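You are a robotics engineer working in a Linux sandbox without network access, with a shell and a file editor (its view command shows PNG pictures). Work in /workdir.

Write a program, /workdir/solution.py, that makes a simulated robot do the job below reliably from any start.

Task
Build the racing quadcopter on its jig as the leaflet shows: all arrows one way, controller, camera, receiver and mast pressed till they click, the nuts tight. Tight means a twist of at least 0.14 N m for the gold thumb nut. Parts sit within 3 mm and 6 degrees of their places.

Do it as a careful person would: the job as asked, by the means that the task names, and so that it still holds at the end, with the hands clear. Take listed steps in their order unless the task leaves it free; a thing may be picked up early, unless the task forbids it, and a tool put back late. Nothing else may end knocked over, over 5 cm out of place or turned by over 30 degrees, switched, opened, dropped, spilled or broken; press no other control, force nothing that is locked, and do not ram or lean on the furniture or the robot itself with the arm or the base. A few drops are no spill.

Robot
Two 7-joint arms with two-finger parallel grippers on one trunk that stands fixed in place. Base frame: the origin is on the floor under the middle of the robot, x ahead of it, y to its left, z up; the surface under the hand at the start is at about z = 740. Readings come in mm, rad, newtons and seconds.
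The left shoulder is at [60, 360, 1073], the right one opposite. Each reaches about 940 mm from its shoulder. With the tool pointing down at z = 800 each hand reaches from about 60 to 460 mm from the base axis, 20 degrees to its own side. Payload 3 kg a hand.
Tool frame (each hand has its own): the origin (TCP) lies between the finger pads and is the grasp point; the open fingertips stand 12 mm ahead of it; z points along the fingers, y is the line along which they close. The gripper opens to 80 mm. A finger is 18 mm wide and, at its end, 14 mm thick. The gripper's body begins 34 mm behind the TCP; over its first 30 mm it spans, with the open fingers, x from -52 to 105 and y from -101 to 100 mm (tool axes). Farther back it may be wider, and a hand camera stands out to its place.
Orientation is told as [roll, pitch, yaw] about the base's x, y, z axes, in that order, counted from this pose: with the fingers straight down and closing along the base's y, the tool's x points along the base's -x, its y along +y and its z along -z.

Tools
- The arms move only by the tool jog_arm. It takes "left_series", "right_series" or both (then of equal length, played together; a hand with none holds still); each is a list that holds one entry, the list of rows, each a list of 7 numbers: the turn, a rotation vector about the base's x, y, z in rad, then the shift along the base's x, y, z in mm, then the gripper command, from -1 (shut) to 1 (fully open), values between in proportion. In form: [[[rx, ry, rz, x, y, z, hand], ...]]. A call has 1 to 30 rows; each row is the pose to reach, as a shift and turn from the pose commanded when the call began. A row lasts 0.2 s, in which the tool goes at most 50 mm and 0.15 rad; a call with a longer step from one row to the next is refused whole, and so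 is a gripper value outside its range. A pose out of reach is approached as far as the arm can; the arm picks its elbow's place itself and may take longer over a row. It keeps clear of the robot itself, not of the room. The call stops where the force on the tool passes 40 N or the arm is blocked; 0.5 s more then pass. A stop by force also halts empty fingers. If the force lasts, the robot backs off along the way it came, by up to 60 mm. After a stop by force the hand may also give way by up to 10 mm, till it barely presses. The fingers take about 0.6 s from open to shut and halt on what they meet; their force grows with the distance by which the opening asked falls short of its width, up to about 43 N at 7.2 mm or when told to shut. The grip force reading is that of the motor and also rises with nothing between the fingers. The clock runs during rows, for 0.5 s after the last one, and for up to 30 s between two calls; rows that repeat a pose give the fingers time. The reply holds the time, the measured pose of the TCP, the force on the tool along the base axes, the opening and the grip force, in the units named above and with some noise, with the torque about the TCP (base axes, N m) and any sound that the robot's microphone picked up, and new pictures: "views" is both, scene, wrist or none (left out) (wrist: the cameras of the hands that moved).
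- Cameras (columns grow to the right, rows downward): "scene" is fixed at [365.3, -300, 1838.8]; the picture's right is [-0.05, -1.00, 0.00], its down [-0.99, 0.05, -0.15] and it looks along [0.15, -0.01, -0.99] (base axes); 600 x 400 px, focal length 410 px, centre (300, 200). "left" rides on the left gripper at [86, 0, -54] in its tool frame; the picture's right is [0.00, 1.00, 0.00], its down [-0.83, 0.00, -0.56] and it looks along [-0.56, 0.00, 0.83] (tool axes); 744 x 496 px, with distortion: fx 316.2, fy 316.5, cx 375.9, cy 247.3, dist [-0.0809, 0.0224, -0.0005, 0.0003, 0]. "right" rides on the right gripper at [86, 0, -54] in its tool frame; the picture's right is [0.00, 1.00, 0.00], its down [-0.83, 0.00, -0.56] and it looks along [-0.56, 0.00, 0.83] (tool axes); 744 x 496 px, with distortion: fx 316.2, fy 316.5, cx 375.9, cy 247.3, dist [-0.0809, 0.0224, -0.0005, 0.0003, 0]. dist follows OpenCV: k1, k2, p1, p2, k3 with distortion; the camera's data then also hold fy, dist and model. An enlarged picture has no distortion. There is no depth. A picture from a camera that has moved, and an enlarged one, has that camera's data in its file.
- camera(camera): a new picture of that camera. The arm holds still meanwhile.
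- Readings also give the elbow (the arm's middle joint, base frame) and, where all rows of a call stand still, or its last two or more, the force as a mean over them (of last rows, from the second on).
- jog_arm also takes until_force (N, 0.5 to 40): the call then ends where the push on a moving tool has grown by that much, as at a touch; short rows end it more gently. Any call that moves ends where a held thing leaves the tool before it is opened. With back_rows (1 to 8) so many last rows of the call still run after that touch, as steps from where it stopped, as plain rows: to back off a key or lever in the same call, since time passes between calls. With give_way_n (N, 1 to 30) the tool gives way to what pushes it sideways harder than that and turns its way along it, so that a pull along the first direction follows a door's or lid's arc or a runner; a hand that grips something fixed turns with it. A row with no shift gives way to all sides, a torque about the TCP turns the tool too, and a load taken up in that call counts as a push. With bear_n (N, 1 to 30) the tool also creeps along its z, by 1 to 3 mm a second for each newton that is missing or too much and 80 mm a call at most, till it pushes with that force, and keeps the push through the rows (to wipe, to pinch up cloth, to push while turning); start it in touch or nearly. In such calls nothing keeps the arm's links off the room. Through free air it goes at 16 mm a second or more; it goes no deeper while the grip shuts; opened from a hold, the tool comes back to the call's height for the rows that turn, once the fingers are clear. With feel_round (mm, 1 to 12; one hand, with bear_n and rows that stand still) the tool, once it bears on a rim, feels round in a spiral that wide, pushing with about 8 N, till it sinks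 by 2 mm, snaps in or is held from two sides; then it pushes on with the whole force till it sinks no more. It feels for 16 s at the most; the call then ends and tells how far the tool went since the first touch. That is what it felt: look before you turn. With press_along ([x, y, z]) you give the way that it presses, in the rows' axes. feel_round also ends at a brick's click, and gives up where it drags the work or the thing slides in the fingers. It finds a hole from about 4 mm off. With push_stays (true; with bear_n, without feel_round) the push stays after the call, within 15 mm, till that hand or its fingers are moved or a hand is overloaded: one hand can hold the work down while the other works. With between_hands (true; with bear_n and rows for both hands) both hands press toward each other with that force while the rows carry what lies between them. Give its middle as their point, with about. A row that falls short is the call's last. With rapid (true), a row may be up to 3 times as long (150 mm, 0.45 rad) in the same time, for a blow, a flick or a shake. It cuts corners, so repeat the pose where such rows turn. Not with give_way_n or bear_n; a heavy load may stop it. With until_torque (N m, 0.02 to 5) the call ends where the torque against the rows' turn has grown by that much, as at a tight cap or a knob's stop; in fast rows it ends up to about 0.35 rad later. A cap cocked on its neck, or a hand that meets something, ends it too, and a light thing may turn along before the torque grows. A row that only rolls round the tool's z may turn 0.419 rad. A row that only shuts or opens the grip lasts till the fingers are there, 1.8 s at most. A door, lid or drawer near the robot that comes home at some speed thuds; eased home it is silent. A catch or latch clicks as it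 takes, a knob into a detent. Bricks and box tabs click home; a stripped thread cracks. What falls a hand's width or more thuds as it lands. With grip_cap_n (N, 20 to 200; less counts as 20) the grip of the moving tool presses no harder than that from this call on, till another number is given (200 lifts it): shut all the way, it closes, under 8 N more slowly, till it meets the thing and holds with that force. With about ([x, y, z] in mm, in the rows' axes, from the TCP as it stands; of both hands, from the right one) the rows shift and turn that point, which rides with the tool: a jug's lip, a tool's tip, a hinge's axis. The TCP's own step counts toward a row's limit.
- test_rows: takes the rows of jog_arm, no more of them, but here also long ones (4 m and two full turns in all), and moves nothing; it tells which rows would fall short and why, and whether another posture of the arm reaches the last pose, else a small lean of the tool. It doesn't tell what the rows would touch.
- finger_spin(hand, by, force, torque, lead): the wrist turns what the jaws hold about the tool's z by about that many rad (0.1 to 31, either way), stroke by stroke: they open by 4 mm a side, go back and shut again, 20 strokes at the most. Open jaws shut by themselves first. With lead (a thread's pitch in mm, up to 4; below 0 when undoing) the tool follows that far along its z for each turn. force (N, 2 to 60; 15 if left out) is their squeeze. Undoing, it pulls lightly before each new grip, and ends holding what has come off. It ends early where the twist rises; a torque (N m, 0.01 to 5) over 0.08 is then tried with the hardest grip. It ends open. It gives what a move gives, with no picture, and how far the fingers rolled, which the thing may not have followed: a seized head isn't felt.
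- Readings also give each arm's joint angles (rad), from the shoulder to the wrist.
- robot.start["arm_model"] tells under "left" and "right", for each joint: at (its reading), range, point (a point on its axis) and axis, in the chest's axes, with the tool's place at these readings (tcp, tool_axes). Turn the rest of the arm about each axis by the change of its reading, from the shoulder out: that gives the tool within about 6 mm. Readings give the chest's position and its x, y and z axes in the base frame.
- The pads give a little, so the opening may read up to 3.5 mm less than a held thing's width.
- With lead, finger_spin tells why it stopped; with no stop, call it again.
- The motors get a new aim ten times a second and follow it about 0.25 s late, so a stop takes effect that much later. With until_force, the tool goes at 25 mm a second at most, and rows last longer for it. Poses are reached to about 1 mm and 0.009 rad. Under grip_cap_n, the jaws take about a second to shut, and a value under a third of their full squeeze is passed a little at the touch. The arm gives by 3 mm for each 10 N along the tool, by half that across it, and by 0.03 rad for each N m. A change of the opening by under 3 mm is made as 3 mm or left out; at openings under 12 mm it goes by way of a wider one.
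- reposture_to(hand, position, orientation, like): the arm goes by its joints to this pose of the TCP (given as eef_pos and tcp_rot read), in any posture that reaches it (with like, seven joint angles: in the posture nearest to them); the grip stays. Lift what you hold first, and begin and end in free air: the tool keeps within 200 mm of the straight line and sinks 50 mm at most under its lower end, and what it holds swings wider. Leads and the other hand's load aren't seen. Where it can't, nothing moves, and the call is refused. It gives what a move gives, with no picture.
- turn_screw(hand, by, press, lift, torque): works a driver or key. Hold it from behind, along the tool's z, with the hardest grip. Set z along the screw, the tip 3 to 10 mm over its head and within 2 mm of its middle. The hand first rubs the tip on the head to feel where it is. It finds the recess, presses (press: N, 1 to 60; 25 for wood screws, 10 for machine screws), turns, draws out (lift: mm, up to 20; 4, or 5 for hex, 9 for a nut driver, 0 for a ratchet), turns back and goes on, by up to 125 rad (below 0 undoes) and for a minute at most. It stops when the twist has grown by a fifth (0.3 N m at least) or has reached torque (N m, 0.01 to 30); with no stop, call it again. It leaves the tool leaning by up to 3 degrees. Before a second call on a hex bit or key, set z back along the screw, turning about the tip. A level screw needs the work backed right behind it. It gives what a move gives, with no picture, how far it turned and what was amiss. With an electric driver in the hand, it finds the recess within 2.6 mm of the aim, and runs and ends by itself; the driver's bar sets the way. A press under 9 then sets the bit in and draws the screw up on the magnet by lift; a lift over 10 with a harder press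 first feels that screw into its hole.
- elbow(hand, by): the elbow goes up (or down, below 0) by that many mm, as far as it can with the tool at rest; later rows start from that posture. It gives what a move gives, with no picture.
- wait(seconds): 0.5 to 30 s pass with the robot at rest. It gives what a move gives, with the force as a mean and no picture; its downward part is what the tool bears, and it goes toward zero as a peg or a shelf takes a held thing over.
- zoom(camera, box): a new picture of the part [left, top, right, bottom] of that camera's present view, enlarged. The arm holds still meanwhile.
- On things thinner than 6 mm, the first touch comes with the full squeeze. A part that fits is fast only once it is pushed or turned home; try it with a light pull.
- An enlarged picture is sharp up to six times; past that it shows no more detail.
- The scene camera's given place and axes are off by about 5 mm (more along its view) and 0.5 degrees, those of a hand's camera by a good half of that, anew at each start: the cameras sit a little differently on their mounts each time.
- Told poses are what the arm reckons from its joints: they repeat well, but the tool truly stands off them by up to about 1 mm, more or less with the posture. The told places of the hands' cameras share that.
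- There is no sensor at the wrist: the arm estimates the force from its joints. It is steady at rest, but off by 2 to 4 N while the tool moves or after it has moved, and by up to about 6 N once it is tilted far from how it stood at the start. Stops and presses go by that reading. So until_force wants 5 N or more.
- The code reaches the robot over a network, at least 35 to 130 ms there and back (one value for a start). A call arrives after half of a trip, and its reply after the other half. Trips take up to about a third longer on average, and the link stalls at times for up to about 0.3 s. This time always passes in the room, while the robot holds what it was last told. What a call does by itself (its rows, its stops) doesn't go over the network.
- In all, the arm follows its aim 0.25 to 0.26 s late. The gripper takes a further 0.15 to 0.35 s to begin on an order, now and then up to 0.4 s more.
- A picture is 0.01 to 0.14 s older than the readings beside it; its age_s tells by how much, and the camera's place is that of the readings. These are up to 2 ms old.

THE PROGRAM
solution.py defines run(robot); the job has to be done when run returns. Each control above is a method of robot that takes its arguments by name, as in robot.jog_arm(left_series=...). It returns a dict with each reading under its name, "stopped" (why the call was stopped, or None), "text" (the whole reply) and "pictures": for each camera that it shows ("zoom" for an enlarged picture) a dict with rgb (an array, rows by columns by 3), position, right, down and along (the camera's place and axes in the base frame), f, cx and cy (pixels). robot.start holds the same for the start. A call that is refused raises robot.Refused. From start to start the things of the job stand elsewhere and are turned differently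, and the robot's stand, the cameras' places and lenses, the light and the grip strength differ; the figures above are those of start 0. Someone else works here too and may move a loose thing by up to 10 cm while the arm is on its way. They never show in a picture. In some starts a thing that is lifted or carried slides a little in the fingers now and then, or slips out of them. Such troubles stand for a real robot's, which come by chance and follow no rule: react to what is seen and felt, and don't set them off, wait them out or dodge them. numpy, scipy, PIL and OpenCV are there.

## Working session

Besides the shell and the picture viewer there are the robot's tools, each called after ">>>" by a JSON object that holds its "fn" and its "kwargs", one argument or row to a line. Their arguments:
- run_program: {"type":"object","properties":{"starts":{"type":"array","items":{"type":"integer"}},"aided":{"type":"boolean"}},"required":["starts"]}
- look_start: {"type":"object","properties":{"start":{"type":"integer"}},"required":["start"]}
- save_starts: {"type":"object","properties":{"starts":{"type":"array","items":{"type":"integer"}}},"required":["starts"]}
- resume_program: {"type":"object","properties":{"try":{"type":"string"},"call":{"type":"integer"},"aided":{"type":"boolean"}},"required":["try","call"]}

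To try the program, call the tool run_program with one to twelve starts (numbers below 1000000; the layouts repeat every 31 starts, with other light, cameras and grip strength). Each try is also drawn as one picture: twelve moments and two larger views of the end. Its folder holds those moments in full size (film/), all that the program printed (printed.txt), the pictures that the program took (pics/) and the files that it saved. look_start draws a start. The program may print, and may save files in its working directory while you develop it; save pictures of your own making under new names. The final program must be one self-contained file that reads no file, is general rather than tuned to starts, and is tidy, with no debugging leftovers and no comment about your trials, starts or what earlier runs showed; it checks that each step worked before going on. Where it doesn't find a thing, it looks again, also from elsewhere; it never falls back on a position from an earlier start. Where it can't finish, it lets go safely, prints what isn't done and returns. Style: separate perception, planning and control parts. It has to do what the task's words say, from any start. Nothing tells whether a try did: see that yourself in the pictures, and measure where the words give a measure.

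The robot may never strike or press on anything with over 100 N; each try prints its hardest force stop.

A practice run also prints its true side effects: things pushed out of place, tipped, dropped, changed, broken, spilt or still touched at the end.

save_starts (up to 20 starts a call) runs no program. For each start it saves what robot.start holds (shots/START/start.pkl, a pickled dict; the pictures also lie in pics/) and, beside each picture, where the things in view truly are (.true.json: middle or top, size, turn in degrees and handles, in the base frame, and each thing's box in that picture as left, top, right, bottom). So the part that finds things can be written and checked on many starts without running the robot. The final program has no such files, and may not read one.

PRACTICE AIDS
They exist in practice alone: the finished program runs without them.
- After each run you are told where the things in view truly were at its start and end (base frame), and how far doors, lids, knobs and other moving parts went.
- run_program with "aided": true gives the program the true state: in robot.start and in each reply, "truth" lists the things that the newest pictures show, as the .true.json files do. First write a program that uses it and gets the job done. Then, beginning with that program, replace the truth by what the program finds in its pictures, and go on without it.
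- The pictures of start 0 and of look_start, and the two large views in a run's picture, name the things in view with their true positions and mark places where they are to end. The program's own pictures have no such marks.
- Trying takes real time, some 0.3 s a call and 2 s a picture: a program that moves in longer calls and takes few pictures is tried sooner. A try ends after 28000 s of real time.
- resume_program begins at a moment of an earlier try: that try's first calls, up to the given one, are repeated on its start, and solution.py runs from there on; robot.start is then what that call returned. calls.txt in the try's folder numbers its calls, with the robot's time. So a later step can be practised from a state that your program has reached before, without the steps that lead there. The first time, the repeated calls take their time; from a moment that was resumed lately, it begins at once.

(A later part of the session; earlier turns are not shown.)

```bash
cd /workdir && cat src/j_*.py src/k_*.py
```

```text
# =====================================================================================
# Planning, part 4: what to do next with a part.
# A goal is what the part is wanted for: a seat to fill, or a far part to draw nearer with it.
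# =====================================================================================

Move = namedtuple("Move", "side grasp direct")  # direct: in this grasp the part can serve its goal at once


def turn_between(start, end):
    return norm(step_between(start, end)[3:])


class Tactics:
    def __init__(self, world, planners):
        self.world, self.planners, self.verdicts = world, planners, {}

    def nearest_side(self, thing):
        return min(self.planners, key=lambda side: norm(thing.middle - self.planners[side].arm.shoulder))

    def side_for(self, goal):
        return self.nearest_side(goal) if isinstance(goal, Thing) else "right"

    def last_seat(self, thing):
        return self.world.open_seats(thing.kind)[-1]

    def strain(self, side, pose):
        return strain(self.planners[side].arm.stretch(pose))

    def easy(self, side, grasp):
        return grasp.roomy and self.strain(side, grasp.pose) == 0 and not (grasp.pinch.skew and grasp.pinch.cost > 3)

    def can_take(self, side, grasp):
        """Whether the arm gets to the grasp, to the place above it, and to the place from which it looks at it."""
        planner = self.planners[side]
        if not planner.reaches(grasp.pose):
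            return False
        poses = planner.viewpoint(grasp.pose), planner.hover(grasp.pose, FULLY_OPEN, None)
        return poses[0] is not None and planner.reaches(*poses, grasp.pose)

    def all_grasps(self, thing, things):
        """Pairs of side and grasp that are not plainly too far; the skew ones come last."""
        for pinches in (PINCHES[thing.kind], skew_pinches(thing)):
            for grasp, side in itertools.product(grasps(self.world, thing, things, pinches), ("right", "left")):
                if self.planners[side].arm.stretch(grasp.pose) < WRIST_REACH:
                    yield side, grasp

    def seat_poses(self, seat, load, start):
        """The (tool pose, opening to let go) pairs with which the right hand can seat the load, best first."""
        options = seat_options(self.world, seat, load)
        options.sort(key=lambda option: option[0] + 0.1 * turn_between(start, option[1])
                     + 0.15 * abs(heading_of(option[1])))
        return ((pose, opening) for _, pose, opening in options if self.planners["right"].reaches(pose))

    def strokes(self, target, load, things):
        """The strokes on a far part that the nearer arm can make with this load, best first."""
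        planner = self.planners[self.nearest_side(target)]
        for start, pull, cost in itertools.islice(strokes(self.world, load, target, planner.arm, things), 40):
            if planner.reaches(start, raised(start, 40)):
                pulls = (pull, pull * min(1, 45 / norm(pull)))
                yield from itertools.islice(
                    (Stroke(start, pull, cost) for pull in pulls if planner.reaches(start, shift(*pull) @ start)), 1)

    def least_stroke_cost(self, target):
        """What the best stroke on a far part would cost, however the motor arm had to be held for it."""
        middles = [thing.middle for thing in [target] + self.world.loose() if thing.kind not in HOES]
        case = "stroke", len(self.world.fixed()), *np.round(np.ravel(middles) / 4)
        if case not in self.verdicts:
            things = self.world.others(target, *self.world.loose(*HOES))
            firsts = [next(self.strokes(target, load, things), None) for load in hoe_loads()]
            self.verdicts[case] = min((stroke.cost for stroke in firsts if stroke), default=np.inf)
        return self.verdicts[case]

    def serves(self, thing, grasp, goal):
        load = load_of(thing, grasp.pose, grasp.pinch)
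        if isinstance(goal, Thing):
            stroke = is_hoe(load) and next(self.strokes(goal, load, self.world.others(thing, goal)), None)
            return stroke and stroke.cost < self.least_stroke_cost(goal) + 1.5
        return grasp.firm and any(self.seat_poses(goal, load, grasp.pose))

    def first_release(self, thing, grasp):
        load = load_of(thing, grasp.pose, grasp.pinch)
        return next(iter(releases(self.world.level, load)), None)

    def promising(self, thing, goal, things):
        """Whether a part that lay there could next be used for the goal, or at least be turned toward upright."""
        side, turns = self.side_for(goal), turns_to_upright(thing.kind)[rest_of(thing.kind, thing.pose)]
        for grasp in grasps(self.world, thing, things, PINCHES[thing.kind]):
            if self.easy(side, grasp):
                release = turns and self.first_release(thing, grasp)
                useful = release and release.turns < turns if turns else self.serves(thing, grasp, goal)
                if useful and self.can_take(side, grasp):
                    return True
        return False

    def set_downs(self, side, load, start, goal, avoid=(), picky=True):
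        """Tool poses at which to let go of the load, each with the part's pose then; if picky, nearer its goal."""
        world, thing, planner = self.world, load.thing, self.planners[side]
        things = world.others(thing)
        later = things + ([] if isinstance(goal, Thing) else world.to_come(goal))
        spots = free_spots(world, thing, [planner.arm.shoulder, self.planners[self.side_for(goal)].arm.shoulder], avoid)
        for release, spot in itertools.product(releases(world.level, load)[:2], spots):
            ahead = heading_of(start) - heading_of(release.pose @ inverse(load.hold))
            frames = np.array([flat(*spot, 0, ahead + k * np.pi / 6) for k in sorted(range(-6, 6), key=abs)])
            tools = frames @ release.pose @ inverse(load.hold)
            points = placed(frames @ release.rest, part_points(thing.kind))
            free = world.heights(points[..., :2], ROOMY, things).max(1) < world.level + 1
            free &= (world.clutter_at(points) > world.level + 1).mean(1) < 0.1
            free &= hand_rise(world, tools, opening_for(load), things, WIDE) < 0.6
            usable = ((tool, frame @ release.rest) for frame, tool in zip(frames[free], tools[free])
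                      if self.strain(side, tool) == 0 and planner.reaches(tool, raised(tool, 80))
                      and (not picky or self.promising(Thing(thing.kind, frame @ release.rest, 2.0), goal, later)))
            yield from itertools.islice(usable, 2)

    def ways_to_be_rid_of(self, side, load, start, goal, avoid):
        """Set-downs that bring the load nearer to its goal, then any others, and last the place that it came from."""
        for picky in (True, False):
            yield from itertools.islice(self.set_downs(side, load, start, goal, avoid, picky), 4)
        tool = load.thing.pose @ inverse(load.hold)
        rise = max(0.0, hand_rise(self.world, tool[None], load.pinch.width, self.world.others(load.thing))[0])
        if rise < 6:
            yield raised(tool, rise), load.thing.pose

    def direct_moves(self, thing, goal, start):
        side, options = self.side_for(goal), grasps(self.world, thing, self.world.others(thing), PINCHES[thing.kind])
        for grasp in sorted(options, key=lambda grasp: self.effort(side, grasp, start)):
            if self.strain(side, grasp.pose) < 3 and self.serves(thing, grasp, goal) and self.can_take(side, grasp):
                yield Move(side, grasp, True)

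    def effort(self, side, grasp, start):
        return (grasp.cost + 0.25 * turn_between(start, grasp.pose) + 0.1 * abs(heading_of(grasp.pose))
                + self.strain(side, grasp.pose) + (side == "left") * (0.3 + max(0.0, -grasp.pose[1, 3]) / 150))

    def moves(self, thing, goal, at_once, starts):
        """The ways to take a part with the hands that stand at these starts, best first."""
        if at_once and self.side_for(goal) in starts:
            yield from self.direct_moves(thing, goal, starts[self.side_for(goal)])
        ranked = []
        for side, grasp in self.all_grasps(thing, self.world.others(thing)):
            release = side in starts and self.first_release(thing, grasp)
            if release:
                ranked.append((10 * release.turns + release.cost + self.effort(side, grasp, starts[side]), side, grasp))
        reachable = (entry for entry in sorted(ranked, key=lambda entry: entry[0]) if self.can_take(*entry[1:]))
        for _, side, grasp in itertools.islice(reachable, 12):
            load = load_of(thing, grasp.pose, grasp.pinch)
            if any(self.set_downs(side, load, grasp.pose, goal)):
                yield Move(side, grasp, False)

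    def awkward(self, thing):
        """Whether a part would be hard to take, if it stayed where it is until its turn."""
        place = thing.kind, *np.round(thing.middle / 4)
        if place not in self.verdicts:
            later = self.world.fixed() + self.world.to_come(self.last_seat(thing))
            self.verdicts[place] = not any(self.easy(side, grasp) and self.can_take(side, grasp)
                                           for side, grasp in self.all_grasps(thing, later))
        return self.verdicts[place]

    def fewest_in_the_way(self, thing, ways):
        """The loose parts that block that one of the ways which has the fewest; a way is a test for one part."""
        near = [other for other in self.world.loose() if other is not thing and norm(other.middle - thing.middle) < 330]
        blockers = ([other for other in near if blocks(other)] for blocks in itertools.islice(ways, 25))
        return min(blockers, key=len, default=None)

    def pinch_blockers(self, thing):
        """The loose parts that keep the hands from a part; None if no hand would reach it even without them."""
        return self.fewest_in_the_way(thing, (
            lambda other, grasp=grasp: hand_rise(self.world, grasp.pose[None], grasp.opening, [other])[0] > 0.05
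            for side, grasp in self.all_grasps(thing, self.world.fixed()) if self.can_take(side, grasp)))

    def stroke_blockers(self, target):
        """The loose parts that are in the way of drawing a far part nearer; None if it cannot be done anyhow."""
        def blocks(other, stroke, load):
            shares = np.linspace(0, min(1, 70 / norm(stroke.pull)), 8)[:, None, None]
            bar = apply(load.hold, part_points(load.thing.kind))
            hand = np.vstack([bar, finger_points(load.pinch.width), PALM_POINTS])
            outline = at_height(apply(target.pose, part_points(target.kind))[:, :2], target.low[2] + 4)
            points = np.vstack([outline, apply(stroke.start, hand)]) + shares * stroke.pull
            return (other.heights(points, WIDE + 2) > points[..., 2] - 3).any()

        options = [(stroke, load) for load in hoe_loads()
                   for stroke in itertools.islice(self.strokes(target, load, self.world.fixed()), 3)]
        options.sort(key=lambda option: option[0].cost)
        ways = (functools.partial(blocks, stroke=stroke, load=load) for stroke, load in options)
        return self.fewest_in_the_way(target, ways)
# =====================================================================================
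# Control, part 1: an arm with its gripper and camera
# =====================================================================================

GRIP_CAP = 60.0  # above the full squeeze; it only makes the fingers shut more gently


def camera_pose(picture):
    pose = shift(*picture["position"])
    axes = np.array([picture["right"], picture["down"], picture["along"]]).T
    pose[:3, :3] = Rotation.from_matrix(axes).as_matrix()
    return pose


class Dropped(Exception):
    """The part has left the fingers."""


class Hand:
    """Moves count from the measured pose, so that each one also makes up for what the one before fell short."""

    def __init__(self, robot, side):
        self.robot, self.side, self.arm = robot, side, Arm(robot.start, side)
        self.opening, self.load, self.least_width, self.sounds = FULLY_OPEN, None, 0.0, ""
        self.read(robot.start)
        picture = robot.start["pictures"][side]
        self.mount = inverse(self.pose) @ camera_pose(picture)
        self.lens, self.neutral = View(picture, np.eye(4)), table_colour([picture["rgb"]])

    def read(self, reply):
        def reading(name):
            return np.array(reply[f"{self.side}_{name}"], float)

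        self.pose = np.eye(4)
        self.pose[:3, :3] = Rotation.from_euler("xyz", reading("tcp_rot")).as_matrix() @ TOOL_DOWN[:3, :3]
        self.pose[:3, 3] = reading("eef_pos")
        self.joints, self.width = reading("joint angles"), float(reading("width"))
        self.force = reading("force")  #dev
        self.stopped, self.sounds = reply["stopped"], self.sounds + str(reply.get("heard") or "")
        log.reply(self, reply)  #dev
        if self.load and self.width < self.least_width:
            raise Dropped

    def use(self, tool, **arguments):
        self.read(getattr(self.robot, tool)(hand=self.side, **arguments))

    def jog(self, steps, **options):
        """One call with these steps (a shift, then a turn) from the present aim. Returns why it stopped, or None."""
        grip = float(np.clip(2 * self.opening / FULLY_OPEN - 1, -1, 1))
        rows = [[float(number) for number in (*step[3:], *step[:3], grip)] for step in steps]
        log.call(self, rows, options)  #dev
        self.read(self.robot.jog_arm(**{f"{self.side}_series": [rows]}, **options))
        return self.stopped

    def follow(self, poses, **options):
        """Goes through the poses. Returns why it did not get to the last one, or None."""
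        poses = list(poses)
        while poses:
            poses = subdivided(self.pose, poses[0]) + poses[1:]
            steps = [step_between(self.pose, pose) for pose in poses[:30]]
            steps = list(itertools.takewhile(lambda step: norm(step[3:]) < 2.9, steps))
            if self.jog(steps, **options):
                return self.stopped
            miss, poses = step_between(self.pose, poses[len(steps) - 1]), poses[len(steps):]
            if norm(miss[:3]) > 15 or norm(miss[3:]) > 0.12:
                return "the arm fell short"
        return None

    def swing(self, pose, joints):
        """Goes by the joints to a pose and posture. Returns why it stopped, or None.

        With a load it goes in stages, as the arm would choose another posture to keep that from tilting on a long way.
        """
        stages = 1 + int(np.abs(joints - self.joints).max() / 1.0) * bool(self.load)
        way = np.linspace(self.joints, joints, stages + 1)[1:]
        return next(filter(None, map(self.reposture, [*self.arm.forward(way)[0][:-1], pose], way)), None)

    def reposture(self, pose, joints):
        orientation = Rotation.from_matrix((pose @ TOOL_DOWN)[:3, :3]).as_euler("xyz")
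        try:
            log.call(self, [np.r_[pose[:3, 3], joints]], "swing")  #dev
            self.use("reposture_to", position=pose[:3, 3].tolist(), orientation=orientation.tolist(),
                     like=joints.tolist())
        except self.robot.Refused:
            log.say("refused", self.side, self.pose[:3, 3].round(), pose[:3, 3].round())  #dev
            way = np.linspace(self.joints, joints, 3 + int(np.abs(joints - self.joints).max() / 0.06))
            return self.follow([*self.arm.forward(way[1:-1])[0], pose])
        return self.stopped or ("the arm fell short" if norm((pose - self.pose)[:3, 3]) > 15 else None)

    def go(self, pose, **options):
        return self.follow(leg(self.pose, pose), **options)

    def creep(self, pose, stride, **options):
        """Goes straight to the pose in rows of about that length."""
        step = step_between(self.pose, pose)
        count = int(np.clip(np.ceil(max(norm(step[:3]) / stride, norm(step[3:]) / 0.05)), 1, 30))
        return self.jog([step * (k + 1) / count for k in range(count)], **options)

    def hold_still(self, rows=1):
        self.jog(np.zeros((rows, 6)))

    def touch(self, pose, stride, force, near):
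        """Creeps toward the pose till the hand meets something, and returns whether it did.

        The force reading wanders, so a stop that is not near the height expected counts only if it comes twice.
        """
        for _ in range(4):
            height = self.pose[2, 3]
            if not self.creep(pose, stride, until_force=force):
                return False
            if self.pose[2, 3] < near or self.pose[2, 3] > height - 0.4:
                break
        return True

    def grip(self, opening):
        """Moves the fingers; a stop by force halts them, so the order is then given again."""
        self.opening = opening
        for _ in range(3):
            if not self.jog(np.zeros((1, 6)), grip_cap_n=GRIP_CAP):
                break

    def look(self, around=None):
        """A picture; enlarged to show these points, if any are given."""
        camera = self.pose @ self.mount
        if around is None:
            picture = self.robot.camera(camera=self.side)["pictures"][self.side]
        else:
            pixels = np.clip(self.lens.pixels(apply(inverse(camera), around)), 0, self.lens.size)
            share = np.clip((np.ptp(pixels, axis=0) / self.lens.size).max(), 1 / 6, 0.999)
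            half = share * self.lens.size / 2
            middle = np.clip((pixels.min(0) + pixels.max(0)) / 2, half, self.lens.size - half)
            edges = np.r_[middle - half, middle + half].tolist()
            picture = self.robot.zoom(camera=self.side, box=edges)["pictures"]["zoom"]
        view = View(picture, camera, [(hand_shape(round(self.width)), self.pose)], self.neutral)
        log.view(self, view, picture)  #dev
        return view
```

```bash
cd /workdir && cat src/m_*.py
```

```text
# =====================================================================================
# Control, part 3: handling one part
# =====================================================================================

NUT_TORQUE, NUT_LEAD, SPINS = 0.22, 0.8, 4
NUT_GRIP = 15.5  # how high over a nut's underside the tool stands to spin it
STANDS_PROUD = {None: 2.0, "click": 3.5, "thread": 6.2}  # how high over its seat a part may come to rest, by fastening
NUDGES = (0.0, 0.0, 0.015, -0.015)  # how far the part is turned from where it seems to fit, at each try


class Handler:
    def __init__(self, rig, scout, tactics):
        self.rig, self.scout, self.tactics, self.world = rig, scout, tactics, scout.world

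    def approach(self, thing, goal, at_once):
        """Brings a hand to where it sees the part from close by, and returns it; None if there is no way to take it."""
        starts = {side: hand.pose for side, hand in self.rig.hands.items()}
        for side, grasp, _ in itertools.islice(self.tactics.moves(thing, goal, at_once, starts), 6):
            viewpoint = self.rig.planners[side].viewpoint(grasp.pose)
            if self.rig.travel(self.rig.hands[side], viewpoint, grasp.pose):
                return self.rig.hands[side]
        return None

    def take(self, hand, thing, goal, at_once):
        """Picks up the part in front of the hand. Returns the move that it made, or None if the hand is still empty."""
        if not self.scout.inspect(hand, thing):
            log.say("not there", thing.kind, thing.middle.round())  #dev
            return self.scout.find_again(thing, thing.middle)
        for move in itertools.islice(self.tactics.moves(thing, goal, at_once, {hand.side: hand.pose}), 6):
            above = self.rig.planners[hand.side].hover(move.grasp.pose, FULLY_OPEN, None)
            if self.rig.travel(hand, above, move.grasp.pose):
                log("take", thing.kind, hand.side, "direct" if move.direct else "skew" if move.grasp.pinch.skew else "relay", np.round(move.grasp.pinch.point), round(move.grasp.cost, 2), move.grasp.pose[:3, 3], round(np.arcsin(move.grasp.pose[2, 0]) / DEG), round(heading_of(move.grasp.pose) / DEG), round(hand.arm.stretch(move.grasp.pose)))  #dev
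                self.world.misses.append((thing.kind, move.grasp.pinch, thing.middle))
                if self.pinch(hand, thing, move.grasp):
                    self.world.misses.clear()
                    hand.creep(raised(hand.pose, 12), 4)
                    self.rig.lift_clear(hand, 20)
                    self.scout.measure_load(hand)
                    return move
                hand.go(raised(hand.pose, above[2, 3] - hand.pose[2, 3]))
                return self.scout.take_stock([hand.look()])
        return None

    def pinch(self, hand, thing, grasp):
        """Lowers the fingers round the part and shuts them. Returns whether they hold it."""
        height, pinch = grasp.pose[2, 3], grasp.pinch
        feel = ("plate" in thing.kind
                and finger_rise(self.world, grasp.pose[None], grasp.opening, self.world.others(thing))[0] > -1.5)
        hand.grip(grasp.opening)
        if (hand.touch(raised(grasp.pose, 3), 5, 9, 0)
                or hand.touch(raised(grasp.pose, -4 * feel), 1.0, 5, height + 1.5)):
            if hand.pose[2, 3] > height + 2 + 1.5 * feel:
                log.say("bumped", thing.kind, (hand.pose - grasp.pose)[:3, 3])  #dev
                return False
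            hand.creep(raised(hand.pose, 1.1), 2)
        elif feel:
            hand.creep(grasp.pose, 2)
        load = load_of(thing, hand.pose, pinch)
        hand.grip(0.0)
        log("gripped", hand.width, round(pinch.width, 1))  #dev
        thinnest = 1 if thing.kind in HOES else 7  # a part in a skew pinch may turn its thin side to the pads
        least = thinnest if pinch.skew else max(1, pinch.width - 4.5)
        if not least < hand.width < pinch.width + 2.5 + 6 * pinch.skew:
            log.say("missed", thing.kind, hand.width)  #dev
            hand.grip(grasp.opening)
            return False
        hand.load, hand.least_width = load, thinnest if pinch.skew else max(1, hand.width - 4.5)
        return True

    def let_go(self, hand, thing, opening, pose, doubt):
        hand.load = None
        hand.grip(opening)
        thing.put(pose, doubt)
        hand.creep(raised(hand.pose, 10), 4)
        self.rig.lift_clear(hand)

    def carry(self, hand, plan):
        """Takes the load above the first tool pose of a plan that the arm gets to, and returns the plan's entry.

        An entry is (tool pose, least height above it, anything else, later tool poses).
        The plan is made anew if the part slides.
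        """
        for _ in range(4):
            for entry in itertools.islice(plan(), 10):
                above = self.rig.planners[hand.side].hover(entry[0], hand.width + 1.5, hand.load, entry[1])
                if self.rig.travel(hand, above, entry[0], *entry[3:]):
                    break
            else:
                return None
            hold = hand.load.hold
            if self.scout.measure_load(hand):
                return entry[0], entry[0] @ hold, entry[2]
        return None

    def set_down(self, hand, goal, avoid=()):
        """Puts the load on a free spot of the table."""
        def plan():
            ways = self.tactics.ways_to_be_rid_of(hand.side, hand.load, hand.pose, goal, avoid)
            return ((tool, 10, pose) for tool, pose in ways)

        thing, entry = hand.load.thing, self.carry(hand, plan)
        if entry is None:
            raise Unfinished(f"there is no place to set the {thing.kind} down")
        tool, planned, rest = entry
        log("set down", thing.kind, rest[:3, 3], round(np.arcsin(tool[2, 0]) / DEG), round(heading_of(tool) / DEG))  #dev
        sunk = lowest(thing.shape, planned) - lowest(thing.shape, tool @ hand.load.hold)
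        floor = tool[2, 3] + sunk
        if not hand.touch(raised(tool, sunk + 3), 4, 7, 0):
            hand.touch(raised(tool, sunk - 0.4), 1.2, 6, floor + 1.5)
        settles = hand.load.pinch.skew or to_topple(hand.load)
        self.let_go(hand, thing, opening_for(hand.load), rest, 2.0)
        if settles:
            self.scout.find_again(thing, thing.middle)

    def draw_near(self, hand, target):
        """Draws a far part toward the robot with the end of the motor arm in the hand."""
        things = self.world.others(target, hand.load.thing)
        entry = self.carry(hand, lambda: ((stroke.start, 25, stroke.pull, shift(*stroke.pull) @ stroke.start)
                                          for stroke in self.tactics.strokes(target, hand.load, things)))
        if entry:
            _, hoe, pull = entry
            tool = hoe @ inverse(hand.load.hold)
            log("stroke", target.kind, target.middle.round(), pull.round(), round(np.arcsin(hoe[2, 0]) / DEG), round(hand.arm.stretch(tool)))  #dev
            hand.creep(raised(tool, 15), 5)
            if hand.touch(tool, 3, 6, 0):
                tool = raised(tool, hand.pose[2, 3] - tool[2, 3] + 1.5)
            hand.creep(shift(*pull) @ tool, 6, until_force=12)
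            target.put(shift(*(hand.pose - tool)[:2, 3]) @ target.pose, 10.0)
            hand.creep(shift(*-6 * unit(pull) + 12 * UP) @ hand.pose, 4)
        self.set_down(hand, self.tactics.last_seat(hand.load.thing), [target])
        if entry:
            self.scout.find_again(target, target.middle)

    def line_up(self, hand, seat, tool):
        """Measures the load and the build in one picture from just over the pins. Returns the tool's pose to seat."""
        shape = hand.load.thing.shape
        hand.creep(raised(tool, seat.entry + 6), 5, until_force=9)
        hand.hold_still()
        corners, home = shape.corners * 1.15, self.world.jig.pose @ seat.pose
        view = hand.look(np.vstack([apply(hand.pose @ hand.load.hold, corners), apply(home, corners),
                                    apply(home, box(-35, 35, -35, 35, 0, 0))]))
        self.scout.measure_load(hand, view)
        home = build_fit(self.world, view.behind([(shape, hand.pose @ hand.load.hold)])).pose @ seat.pose
        if seat.kind in ROUND:
            home = home @ turn(z=wrap(heading_of(hand.pose) - heading_of(home @ inverse(hand.load.hold))))
        return home @ inverse(hand.load.hold)

    def lower(self, hand, seat, tool, feel):
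        """Lowers the load over its pins, feeling round for them if allowed. Returns whether it went down."""
        proud = tool[2, 3] + STANDS_PROUD[seat.fastening]
        for height in (4.0, 2.2, 0.8):
            hand.creep(raised(tool, seat.entry + height), 3)
        hand.sounds = ""
        if not hand.touch(raised(tool, seat.entry - 4), 1.0, 6, proud):
            hand.touch(raised(tool, -2.5), 3, 9, proud)
        elif feel and hand.pose[2, 3] > proud:
            hand.jog(np.zeros((2, 6)), bear_n=9, feel_round=3)
            log.say("felt", seat.kind, (hand.pose - tool)[:3, 3], hand.stopped)  #dev
            if norm((hand.pose - tool)[:2, 3]) > 4.5:  # it slid off beside the pins
                return False
            tool[:2, 3] = hand.pose[:2, 3]
        log("  down", step_between(tool, hand.pose) * [1, 1, 1, 57, 57, 57], hand.force)  #dev
        return hand.pose[2, 3] < proud

    def press_home(self, hand, tool):
        """Presses the load, harder each time, and returns whether it clicked."""
        for force in (27, 31, 34):
            if not hand.sounds:
                hand.creep(raised(tool, -14), 1.5, until_force=force)
                log("  pressed", step_between(tool, hand.pose) * [1, 1, 1, 57, 57, 57], hand.force, hand.sounds)  #dev
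        return bool(hand.sounds)

    def tighten(self, hand, opening, home):
        """Lets the nut go on its stud, centres the fingers on it and runs it down. Returns whether it stayed on.

        The hand never lifts a nut that it has spun, as the whole build would come along.
        """
        load, hand.load = hand.load, None
        x, y, height = (hand.pose @ load.hold)[:3, 3]
        tool = flat(x, y, height + NUT_GRIP, heading_of(hand.pose)) @ TOOL_DOWN
        for _ in range(3):
            hand.grip(opening)
            hand.creep(tool, 3)
            hand.grip(0.0)
            log("  nut", hand.width, hand.pose[:3, 3] - home[:3, 3])  #dev
            if abs(hand.width - load.pinch.width) > 3.5:
                return False
            for _ in range(SPINS):
                hand.use("finger_spin", by=25, force=15, torque=NUT_TORQUE, lead=NUT_LEAD)
                log("  spun", hand.pose[:3, 3] - home[:3, 3], hand.stopped)  #dev
                if hand.stopped:
                    break
            if SPINS < 3: return True  #dev
            if "torque asked for" in (hand.stopped or ""):
                return True
            log.say("not tight", hand.stopped)  #dev
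            tool[2, 3] = np.clip(hand.pose[2, 3], home[2, 3] + NUT_GRIP, height + NUT_GRIP)
        print("A nut may not be tight.")
        return True

    def leave_on_seat(self, hand, seat, opening):
        """Lets go of a part that has gone down its pins, and makes sure that it sits there."""
        thing, home = hand.load.thing, self.world.jig.pose @ seat.pose
        seated = seat.fastening != "thread" or self.tighten(hand, opening, home)
        self.let_go(hand, thing, opening, home, 0.0)
        if seated and (seat.fastening or self.scout.finds_seated(hand, seat)):
            thing.seat = seat
            log("SEATED", seat.kind)  #dev
        else:
            log.say("not seated", seat.kind)  #dev
            self.scout.find_again(thing, thing.middle)

    def fit(self, hand, seat):
        """Brings the load over its pins, lowers it onto them and makes it fast.

        If that fails, the load is set aside and the build is looked over.
        """
        world, thing, planner = self.world, hand.load.thing, self.rig.planners[hand.side]
        for tool, opening in itertools.islice(self.tactics.seat_poses(seat, hand.load, hand.pose), 6):
            above = planner.hover(raised(tool, seat.entry), hand.width + 1.5, hand.load)
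            if self.rig.travel(hand, above, tool):
                break
        else:
            return self.set_down(hand, seat)
        home = world.jig.pose @ seat.pose
        for number, nudge in enumerate(NUDGES):
            tool = moved(self.line_up(hand, seat, tool), [0, 0, 0, 0, 0, nudge])
            seated = shift(*(home - tool @ hand.load.hold)[:3, 3]) @ tool
            if hand.load.pinch.skew or hand_rise(world, seated[None], opening, world.others(thing))[0] > 2:
                log.say("slid too far", seat.kind)  #dev
                break
            if self.lower(hand, seat, tool, number > 0) and (seat.fastening != "click" or self.press_home(hand, tool)):
                return self.leave_on_seat(hand, seat, opening)
            log.say("no entry", seat.kind, round(hand.pose[2, 3] - tool[2, 3], 1))  #dev
            hand.creep(raised(hand.pose, tool[2, 3] + seat.entry + 4 - hand.pose[2, 3]), 4)
        self.rig.lift_clear(hand, 10)
        self.set_down(hand, seat)
        return self.scout.take_stock(self.scout.look_at(home[:3, 3]))


# =====================================================================================
# Control, part 4: the order of work
# =====================================================================================

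TABLE_LEVEL = 740.0  # roughly; the jig's pictures tell it better


class Job:
    def __init__(self, robot):
        self.world = World(TABLE_LEVEL)
        log.world = self.world  #dev
        self.rig = Rig(robot, self.world)
        self.scout, self.tactics = Scout(self.rig, self.world), Tactics(self.world, self.rig.planners)
        self.handler = Handler(self.rig, self.scout, self.tactics)
        self.tidied, self.tried = Counter(), Counter()

    def advance(self, thing, goal, at_once, waiting=()):
        """One step toward using a part for its goal or, if not at once, toward having it ready on a free spot.

        Waiting are the parts for whose sake this is done. Returns whether there was anything that could be done.
        """
        cover = [other for other in self.world.loose() if other not in (thing, *waiting) and other.lies_on(thing)]
        hand = None if cover else self.handler.approach(thing, goal, at_once)
        if hand is None:
            return self.make_way(thing, cover, (*waiting, thing))
        place = thing.middle
        try:
            move = self.handler.take(hand, thing, goal, at_once)
            if move and move.direct:
                (self.handler.draw_near if isinstance(goal, Thing) else self.handler.fit)(hand, goal)
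            elif move:
                self.handler.set_down(hand, goal, waiting)
        except Dropped:
            log.say("dropped", thing.kind, hand.pose[:3, 3].round())  #dev
            hand.load = None
            self.scout.find_again(thing, np.r_[hand.pose[:2, 3], self.world.level])
        if "plate" in thing.kind and self.scout.missing_kinds():
            self.scout.take_stock(self.scout.look_at(place))
        return True

    def move_aside(self, blockers, waiting):
        return any(self.advance(other, self.tactics.last_seat(other), False, waiting)
                   for other in sorted(blockers or [], key=lambda other: other.middle[0]) if other not in waiting)

    def make_way(self, thing, cover, waiting):
        """One step toward getting at a part: moves another aside, looks again, or draws it nearer with a motor arm."""
        tactics, hoes = self.tactics, [hoe for hoe in self.world.loose(*HOES) if hoe not in waiting]
        log("blocked", thing.kind, thing.middle.round(), [other.kind for other in waiting])  #dev
        if len(waiting) > 4:
            return False
        if self.move_aside(cover or tactics.pinch_blockers(thing), waiting):
            return True
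        if thing.doubt > SECOND_LOOK:
            self.scout.review(thing)
            return True
        blockers = tactics.stroke_blockers(thing) if hoes and not cover else None
        log("  stroke blockers", blockers and [other.kind for other in blockers])  #dev
        if blockers is None:
            return False
        if self.move_aside(blockers, waiting):
            return True
        if np.isinf(tactics.least_stroke_cost(thing)):
            return False
        start = self.rig.hands[tactics.nearest_side(thing)].pose
        hoes.sort(key=lambda hoe: norm(hoe.middle - thing.middle) + 500 * tactics.awkward(hoe)
                  - 1000 * any(tactics.direct_moves(hoe, thing, start)))
        return any(self.advance(hoe, thing, True, waiting) for hoe in hoes)

    def tidy(self, seat):
        """Moves those parts to free spots that lie on the jig, or that would be hard to take at their turn."""
        stuck = []
        while True:
            things = [thing for thing in self.world.loose()
                      if thing not in stuck and self.tidied[thing.kind] < 6 + 3 * KIT[thing.kind]
                      and (thing.reaches_over(self.world.jig) and thing.kind != seat.kind
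                           or self.tactics.awkward(thing))]
            if not things:
                return
            thing = min(things, key=lambda thing: thing.middle[0])
            log("tidy", thing.kind, thing.middle.round())  #dev
            if self.advance(thing, self.tactics.last_seat(thing), False):
                self.tidied[thing.kind] += 1
            else:
                stuck.append(thing)

    def work_on(self, seat):
        """One step toward filling the first open seat, unless it turns out that an earlier one is open again."""
        self.tidy(seat)
        if not self.world.loose(seat.kind):
            self.scout.search(seat.kind)
        if self.world.open_seats()[0] is not seat:
            return
        home, things = (self.world.jig.pose @ seat.pose)[:3, 3], self.world.loose(seat.kind)
        if not things:
            raise Unfinished(f"no {seat.kind} is to be seen")
        things.sort(key=lambda thing: norm(thing.middle - home) + 60 * self.tried[thing])
        self.tried[things[0]] += 1
        if not any(self.advance(thing, seat, True) for thing in things):
            raise Unfinished(f"the {seat.kind} cannot be reached")

    def build(self):
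        """Fills the seats in their order."""
        steps = Counter()
        while seats := self.world.open_seats():
            if len(SEATS) - len(seats) >= LIMIT: break  #dev
            steps[len(seats)] += 1
            if steps[len(seats)] > 16:
                raise Unfinished(f"the {seats[0].kind} does not go onto its place")
            self.work_on(seats[0])

    def withdraw(self):
        """Lowers whatever a hand still holds until it meets something, lets go, and parks the hand."""
        hand = self.rig.working
        if hand and hand.load:
            load, hand.load = hand.load, None
            hand.touch(raised(hand.pose, self.world.level - hand.pose[2, 3]), 6, 6, 0)
            hand.grip(opening_for(load))
        with contextlib.suppress(Unfinished):
            self.rig.park()


def run(robot):
    job = Job(robot)
    try:
        job.scout.survey()
        job.build()
    except Unfinished as trouble:
        print(f"Stopped: {trouble}. Not fitted: {', '.join(seat.kind for seat in job.world.open_seats())}.")
    job.withdraw()
```

```bash
cd /workdir && cat src/b_*.py; cat dev.py
```

```text
# =====================================================================================
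# The kit. A part's frame has its origin on the underside, x along the arrow and z up.
# =====================================================================================

def arrow(x, length, z):
    half = [(x - length / 2, 0.13 * length), (x, 0.13 * length), (x, 0.35 * length), (x + length / 2, 0)]
    return at_height(mirrored(half), z)


def hole(x, y, radius, z):
    return None, at_height(circle(x, y, radius), z)


def pin(x, y, radius, low, high, bevel, run=None):
    return lathe(x, y, (radius, low), (radius, high - (run or bevel)), (radius - bevel, high))


def four(x, y):
    return [(x, y), (x, -y), (-x, y), (-x, -y)]


def block(half_x, half_y, bevel, low, high):
    half = [(-half_x, half_y - bevel), (bevel - half_x, half_y), (half_x - bevel, half_y), (half_x, half_y - bevel)]
    return prism(mirrored(half), low, high)


def motor_arm(colour):
    """The origin is at the hole for the stud, and the motor lies along x."""
    return Shape([(colour, prism(mirrored([(-21, 5), (-8, 8.5), (84, 7.1)]), 0, 5)),
                  (colour, cylinder(96, 0, 15.5, 0, 5)), (colour, rounded_box(34, 60, -5.8, 5.8, 3, 10, 1.2)),
                  ("black", box(60, 83, -3.9, 3.9, 4, 6.6)), (None, cylinder(96, 0, 12, 5, 10)),
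                  ("black", pin(96, 0, 13.9, 10, 24, 0.8)), (None, pin(96, 0, 2.5, 24, 34, 0.5))],
                 [hole(0, 0, 2.7, 5), hole(-15, 0, 1.75, 5)]
                 + [hole(96 + x, y, 2.55, 24) for x, y in circle(0, 0, 8.5, 6)])


STUDS = four(40, 22)
POSTS = four(15.25, 15.25)
PLATE = prism(mirrored([(-75, 18), (-52, 29), (52, 29), (80, 14)]), 0, 3)
BOARD = mirrored([(-20.5, 16.5), (-19.33, 19.33), (-16.5, 20.5), (16.5, 20.5), (19.33, 19.33), (20.5, 16.5)])
STUD_HOLES = [hole(x, y, 2.8, 3) for x, y in STUDS]
KEY_HOLES = [hole(-5, 0, 2.7, 0), hole(5.5, 0, 1.7, 0)]

SHAPES = {
    "jig": Shape(
        [("wood", box(-124.3, 124.3, -106.3, 106.3, 0, 6)), (None, box(-71.75, 74.65, -19.8, 19.8, 6, 17.6)),
         (None, pin(-63, 0, 4.9, 17.6, 24.9, 0.8)), (None, pin(65.9, 0, 3, 17.6, 24.9, 0.8))]
        + [(None, cylinder(x, y, 11.75, 6, 20.6)) for x, y in four(107.5, 89.6)],
        [("orange", arrow(99.8, 35.8, 6))], spacing=2),
    "rack": Shape(
        [("wood", box(-130, 130, -57.5, 57.5, 0, 5))]
        + [("wood", box(-130, 130, y - 4, y + 4, 5, 15)) for y in (-39.5, 39.5)], spacing=3),
    "peg strip": Shape(
        [("wood", box(-80, 80, -16, 16, 0, 5.5))] + [(None, cylinder(x, 0, 2.2, 5.5, 16)) for x in (-60, -20, 20, 60)],
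        spacing=2),
    "leaflet": Shape(
        [("white", np.array([(x, y, z) for y in (-210, 210) for x, z in ((0, 0), (131, 266.5), (132, 266), (1, 0))])),
         (None, np.array([(x, y, z) for y in (-209, 209) for x, z in ((2, 0), (62, 120), (165, 0))]))], spacing=5),
    "bottom plate": Shape(
        [("black", PLATE)] + [(None, pin(x, y, 2.5, 3, 52.4, 1, 1.2)) for x, y in STUDS]
        + [(None, pin(x, y, 1.4, 3, 7.6, 0.5)) for x, y in four(29.39, 11.39)],
        [("orange", arrow(0, 32.2, 3.15)), hole(-63, 0, 5.25, 3), hole(66, 0, 3.25, 3)]),
    "orange arm": motor_arm("orange"),
    "white arm": motor_arm("white"),
    "deck plate": Shape(
        [("grey", PLATE)] + [(None, pin(x, y, 1.5, 3, 22.4, 0.6, 1.2)) for x, y in POSTS]
        + [(None, pin(x, 0, radius, 3, 8, 0.6)) for x, radius in ((-64, 2.5), (-53.5, 1.5), (56, 2.5), (66.5, 1.5))],
        [("orange", arrow(31, 14.1, 3.1)), ("black", at_height(mirrored([(-11.5, 11.5), (11.5, 11.5)]), 3.2))]
        + STUD_HOLES),
    "power board": Shape(
        [("blue", prism(BOARD, 0, 9)), ("black", rod((-25, -9, 4.5), (-25, 9, 4.5), 4.35))],
        [("white", arrow(0, 20.1, 9)), ("black", at_height([(-9, -15), (9, -15), (9, -19), (-9, -19)], 9))]
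        + [hole(x, y, 1.9, 9) for x, y in POSTS]),
    "controller": Shape(
        [("red", prism(BOARD, 4.3, 10)), ("black", prism(BOARD, 0, 4.3))],
        [("white", arrow(0, 20.1, 10))] + [hole(x, y, 1.9, 10) for x, y in POSTS]),
    "receiver": Shape(
        [("green", rounded_box(-10.9, 10.9, -9.4, 9.4, 6.4, 16, 1.4)), ("green", block(10.7, 9.2, 0.8, 0, 6.4))]
        + [("black", rod((-10.9, 5.2 * side, 11.7), (-26.8, 10.9 * side, 15.4), 1.3)) for side in (1, -1)],
        KEY_HOLES),
    "camera": Shape(
        [("yellow", rounded_box(-11, 11, -9.5, 9.5, 5.5, 24, 2.1)), ("yellow", block(10.9, 9.4, 1.2, 0, 5.5)),
         ("black", apply(shift(0, 0, 14.5) @ turn(0, np.pi / 2, 0), pin(0, 0, 6.9, 11, 20, 1)))], KEY_HOLES),
    "standoff": Shape([("purple", cylinder(0, 0, 6, 0, 30))], [hole(0, 0, 2.9, 30)]),
    "top plate": Shape(
        [("black", PLATE), (None, pin(0, 0, 4, 3, 12.2, 1))], [("orange", arrow(64, 22.2, 3.1))] + STUD_HOLES),
    "nut": Shape([("yellow", cylinder(0, 0, 10.3, 3, 12)), (None, cylinder(0, 0, 7.3, 0, 3))],
                 [hole(0, 0, 2.8, z) for z in (12, 0)] * 3),  # the hole counts thrice, as the knurled rim tells little
    "mast": Shape(
        [("white", lathe(0, 0, (19, 36), (19, 41), (18.6, 42.5), (17.5, 43.6), (16, 44))),
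         ("black", cylinder(0, 0, 14, 0, 9.5)), ("black", cylinder(0, 0, 8.6, 9.5, 12.2)),
         ("black", cylinder(0, 0, 4, 12.2, 36))]),
}


def alike(kind, other_kind):
    return SHAPES[kind].colours[0] == SHAPES[other_kind].colours[0] or "plate" in kind and "plate" in other_kind


ROUND = ("standoff", "nut", "mast")
SIDES = [(0, 1, 0), (0, -1, 0)]
ARM_FALLS = [(-0.07, 1, 0.08), (-0.07, -1, 0.08), (-0.22, 0.9, 1), (-0.22, -0.9, 1), (0, 0, 1)]
FALLEN = {  # the directions, in a part's frame, that can point down when it does not stand upright
    "bottom plate": [(0, 0, 1), (0, 1, 0.09), (0, -1, 0.09)], "orange arm": ARM_FALLS, "white arm": ARM_FALLS,
    "power board": [(0, 0, 1), (1, 0, 0)] + SIDES, "controller": [(0, 0, 1), (1, 0, 0), (-1, 0, 0)] + SIDES,
    "receiver": SIDES + [(0, 0, 1), (1, 0, 0)], "camera": SIDES + [(0, 0, 1), (-1, 0, 0)], "standoff": [(0, 1, 0)],
    "nut": [(0, 0, 1), (0, 1, 0)], "mast": [(0, 1, -0.14), (0, 0, 1)]}
PROPPED = dict.fromkeys(("deck plate", "top plate"), [(0, 1, -0.62), (0, -1, -0.62)])  # likewise, against the studs


def grounded(shape, pose):
    """The pose shifted so that the shape touches the level of the origin, with its middle over that."""
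    return shift(*-apply(pose, shape.middle)[:2], -lowest(shape, pose)) @ pose


def tipped(kind, down):
    """A thing's pose on a level top when that direction of its own points down."""
    down = unit(np.array(down, float))
    axis = np.cross(down, -UP)
    axis = unit(axis) if axis.any() else np.array([1.0, 0, 0])
    return grounded(SHAPES[kind], turn(*axis * np.arccos(-down[2])))


@functools.cache
def rests(kind):
    """The poses in which a thing can lie on a level top; upright comes first."""
    return [tipped(kind, down) for down in [-UP] + FALLEN.get(kind, [])]


def rest_of(kind, pose):
    """The number of the rest that this pose is nearest to."""
    if kind in ROUND:
        return int(np.argmin([abs(rest[2, 2] - pose[2, 2]) for rest in rests(kind)]))
    return int(np.argmax([rest[2, :3] @ pose[2, :3] for rest in rests(kind)]))


TOOL_DOWN = np.diag([-1.0, 1.0, -1.0, 1.0])
FULLY_OPEN = 80.0


def finger_solids(width):
    """The two fingers, that far apart, in the tool's frame: pads, tips and their slanted stems."""
    side = [(-8.55, -5.3), (8.55, -5.3), (8.55, 9.85), (6.2, 12), (-6.2, 12), (-8.55, 9.85)]
    stem = [(8.55, 8.1, -5.3), (8.55, 15.6, -5.3), (10.6, 25.05, -22.5), (10.6, 17.4, -22.5)]
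    finger = [np.array([(x, y, z) for x, z in side for y in faces]) for faces in ((-0.1, 9.45), (9.45, 14.3))]
    finger.append(np.array([(sign * x, y, z) for sign in (1, -1) for x, y, z in stem]))
    return [apply(turn(z=angle) @ shift(y=width / 2), solid) for angle in (0, np.pi) for solid in finger]


def palm_solids(width):
    """The rest of the hand: the fingers' roots, the body, the box and the camera on it, and the flange."""
    roots = [apply(turn(z=angle) @ shift(y=width / 2), box(-10.6, 10.6, 11, 26, -34, -22.5)) for angle in (0, np.pi)]
    body = np.vstack([box(-21, 21, -101, 101, -36, -34), box(-32, 32, -104, 104, -100, -60)])
    return roots + [body, box(-53, -26, -16, 16, -84, -46), box(26, 106, -22, 22, -85, -58),
                    box(72, 106, -16, 16, -60, -43), cylinder(0, 0, 48, -160, -88)]


@functools.lru_cache(maxsize=8)
def hand_shape(width):
    return Shape([(None, solid) for solid in finger_solids(width) + palm_solids(width)[:3]], spacing=50)


# A seat: where a part belongs in the jig's frame, how far above that its holes meet the pins, and how it is made fast.
Seat = namedtuple("Seat", "kind pose entry fastening", defaults=[None])
ARM_SEATS = [Seat("orange arm" if x > 0 else "white arm", flat(x, y, 21, np.arctan2(np.sign(y), np.sign(x))), 49.4)
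             for x, y in STUDS]
SEATS = ([Seat("bottom plate", shift(z=18), 7)] + ARM_SEATS
         + [Seat("deck plate", shift(z=26), 44.4), Seat("power board", shift(z=30), 18.4),
            Seat("controller", shift(z=39.1), 9.3, "click"), Seat("receiver", shift(-59, 0, 29), 5, "click"),
            Seat("camera", shift(61, 0, 29), 5, "click")]
         + [Seat("standoff", shift(x, y, 29), 41.4) for x, y in STUDS] + [Seat("top plate", shift(z=59), 11.4)]
         + [Seat("nut", shift(x, y, 62), 8.4, "thread") for x, y in STUDS] + [Seat("mast", shift(z=62), 9.2, "click")])
KIT = Counter(seat.kind for seat in SEATS)

# A pinch: a point between two faces, the line across them (None if the part is round there), their distance,
# how far past the point the fingertips should and must reach, and a cost. Those under 1 are firm enough for fitting.
# In a skew pinch the pads do not lie flat on faces, so the part may turn between them.
Pinch = namedtuple("Pinch", "point axis width sink least cost skew", defaults=[False])
ALONG, ACROSS = (1, 0, 0), (0, 1, 0)


def edge_pinches(*places):
    return [Pinch((x, 0, 1.5), ACROSS, 58, 4, 0.8, abs(x) / 40) for x in places]


MOTOR_PINCH = Pinch((96, 0, 17), None, 27.8, 5, 2, 2)
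ARM_PINCHES = [Pinch((46, 0, 2.5), ACROSS, 15.4, 4, 1, 0), Pinch((30, 0, 2.5), ACROSS, 15.8, 4, 1, 0.5),
               Pinch((62, 0, 2.5), ACROSS, 14.9, 4, 1, 0.6), MOTOR_PINCH,
               Pinch((47, 0, 5), (0, 0, 1), 10, 5, 0, 3), Pinch((72, 0, 3.3), (0, 0, 1), 6.6, 5, 0, 3.5)]
BOARD_PINCHES = [Pinch((0, 0, 5), ACROSS, 41, 4, 1, 0), Pinch((0, 0, 5), (0, 0, 1), 10, 5, 1, 2)] + [
    Pinch((0, 0, 5), (1, y, 0), 54.7, 4, 1, 3) for y in (1, -1)]
PINCHES = {
    "bottom plate": edge_pinches(0, 9, -9) + [Pinch((x, 0, 42), ACROSS, 49, 6, 2, 2) for x in (40, -40)]
    + [Pinch((x, y, 40), None, 5, 6, 3, 4) for x, y in STUDS],
    "deck plate": edge_pinches(0, 10, -10, 25, -25) + [Pinch((0, 0, 14), (1, y, 0), 46.1, 5, 2, 3) for y in (1, -1)]
    + [Pinch((0, y, 14), ALONG, 33.5, 5, 2, 2.5) for y in (15.25, -15.25)]
    + [Pinch((x, 0, 14), ACROSS, 33.5, 5, 2, 2.5) for x in (15.25, -15.25)],
    "top plate": edge_pinches(0, 12, -12, 25, -25, 38, -38) + [Pinch((0, 0, 8), None, 8, 4, 2, 2.5)],
    "orange arm": ARM_PINCHES, "white arm": ARM_PINCHES,
    "power board": BOARD_PINCHES + [Pinch((-4.4, 0, 4.5), ALONG, 49.9, 4, 2, 1.5)],
    "controller": BOARD_PINCHES + [Pinch((0, 0, 5), ALONG, 41, 4, 1, 0.2)],
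    "receiver": [Pinch((0, 0, 9), ACROSS, 18.8, 5, 2, 0), Pinch((0, 0, 8), (0, 0, 1), 16, 5, 2, 1)],
    "camera": [Pinch((0, 0, 14.5), ACROSS, 19, 5, 2, 0), Pinch((4.5, 0, 14.5), ALONG, 31, 8, 3, 1),
               Pinch((0, 0, 12), (0, 0, 1), 24, 6, 2, 1)],
    "standoff": [Pinch((0, 0, 24), None, 12, 5, 2.5, 0), Pinch((0, 0, 6), None, 12, 5, 2.5, 1),
                 Pinch((0, 0, 15), (0, 0, 1), 30, 5, 2.5, 1)],
    "nut": [Pinch((0, 0, 7.5), None, 20.2, 5, 2.5, 0), Pinch((0, 0, 6), (0, 0, 1), 12, 5, 2.5, 1)],
    "mast": [Pinch((0, 0, 38.5), None, 38, 6, 2.5, 0), Pinch((0, 0, 5), None, 28, 5, 2.5, 1.5),
             Pinch((0, 0, 22), (0, 0, 1), 44, 5, 2.5, 2)],
}
import glob,pickle,time,sys
sys.path.insert(0,'/workdir')
for f_ in sorted(glob.glob('/workdir/src/[a-y]_*.py')): exec(compile(open(f_).read(),f_,'exec'))
np.set_printoptions(suppress=True,precision=2,linewidth=170)
import devlog; log=devlog.Log(); LIMIT=99
cv2.setNumThreads(1)
def inject(first,last,p=1.0,near=130):
    """drop each of the parts for seats first..last once, near the build"""
    import os
    rng=np.random.default_rng(int(os.getcwd().split('start')[-1])+int(os.getcwd().split('runs/')[-1][:3])); done=set(); plain=Hand.reposture
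    def reposture(h,pose,joints):
        w=log.world; k=20-len(w.open_seats())
        if h.load and first<=k<=last and k not in done and h.load.thing.kind==SEATS[k].kind and norm((pose[:3,3]-w.jig.middle)[:2])<near:
            way=np.linspace(h.joints,joints,30); P=h.arm.forward(way)[0]; ok=np.flatnonzero(norm((P[:,:3,3]-w.jig.middle)[:,:2])<near)
            done.add(k)
            if len(ok) and rng.random()<p:
                i=rng.choice(ok); plain(h,P[i],way[i]); load,h.load=h.load,None; h.grip(min(80,load.pinch.width+14)); h.hold_still(3); log.say('inject',load.thing.kind,h.pose[:3,3].round()); raise Dropped
        return plain(h,pose,joints)
    Hand.reposture=reposture
_Job=Job; HIGH=True
class Proxy:
    def __init__(s,r): s.r=r
    def __getattr__(s,k):
        a=getattr(s.r,k)
        if k not in('camera','zoom'): return a
        def f(**kw):
            x=a(**kw); log.seen=x.get('truth'); return x
        return f
Job=lambda robot:_Job(Proxy(robot))
def inject2(seats,tilt=0.6,spread=70):
    """toss each of the parts for these seats once over the build"""
    import os
    rng=np.random.default_rng(int(os.getcwd().split('start')[-1])+1000*int(os.getcwd().split('runs/')[-1][:3])); done=set(); plain=Handler.fit
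    def fit(s,h,seat):
        w=s.world; k=20-len(w.open_seats())
        if k in seats and k not in done:
            done.add(k); pl=s.rig.planners[h.side]
            for _ in range(12):
                tool=turn(*rng.uniform(-tilt,tilt,2)*[.7,1],0)@turn(z=rng.uniform(-1,1))@h.pose
                mid=apply(tool@h.load.hold,h.load.thing.shape.middle)
                tool=shift(*(w.jig.middle+[*rng.uniform(-spread,spread,2),30]-mid))@tool
                tool=pl.hover(tool,h.width+16,h.load,0)
                if HIGH: tool=raised(tool,max(0,w.level+92-tool[2,3]))
                if pl.reaches(tool) and s.rig.travel(h,tool):
                    load,h.load=h.load,None; h.opening=min(80,load.pinch.width+14)
                    a=rng.uniform(0,6.28); h.jog([np.r_[8*np.cos(a)*j,8*np.sin(a)*j,j,0,0,0] for j in range(1,6)]); h.hold_still(3)
                    log.say('inject',load.thing.kind,h.pose[:3,3].round()); raise Dropped
        return plain(s,h,seat)
    Handler.fit=fit
def inject3(seats,low=1.0,high=1.9):
    """let each of the parts for these seats fall once, steeply tilted, over a free spot"""
    import os
    rng=np.random.default_rng(int(os.getcwd().split('start')[-1])+1000*int(os.getcwd().split('runs/')[-1][:3])); done=set(); plain=Handler.fit
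    def fit(s,h,seat):
        w=s.world; k=20-len(w.open_seats())
        if k in seats and k not in done:
            done.add(k); pl=s.rig.planners[h.side]; spots=free_spots(w,h.load.thing,[pl.arm.shoulder],())
            for i in range(150):
                a=rng.uniform(0,6.28); spot=spots[rng.integers(min(6,len(spots)))]
                tool=turn(*np.array([np.cos(a),np.sin(a),0])*rng.uniform(max(low,high-.3-i*.006),high))@turn(z=rng.uniform(-3,3))@h.pose
                mid=apply(tool@h.load.hold,h.load.thing.shape.middle)
                tool=shift(*(np.r_[spot,w.level+30]-mid))@tool
                tool=pl.hover(tool,h.width+16,h.load,0)
                if tool[2,3]<w.level+150 and pl.reaches(tool) and s.rig.travel(h,tool):
                    load,h.load=h.load,None; h.grip(80); h.go(h.pose@shift(z=-70)); h.hold_still(3)
                    log.say('inject',load.thing.kind,h.pose[:3,3].round(),round(tilt_of(tool@load.hold)/DEG))
                    s.scout.find_again(load.thing,np.r_[spot,w.level]); return
        return plain(s,h,seat)
    Handler.fit=fit
```

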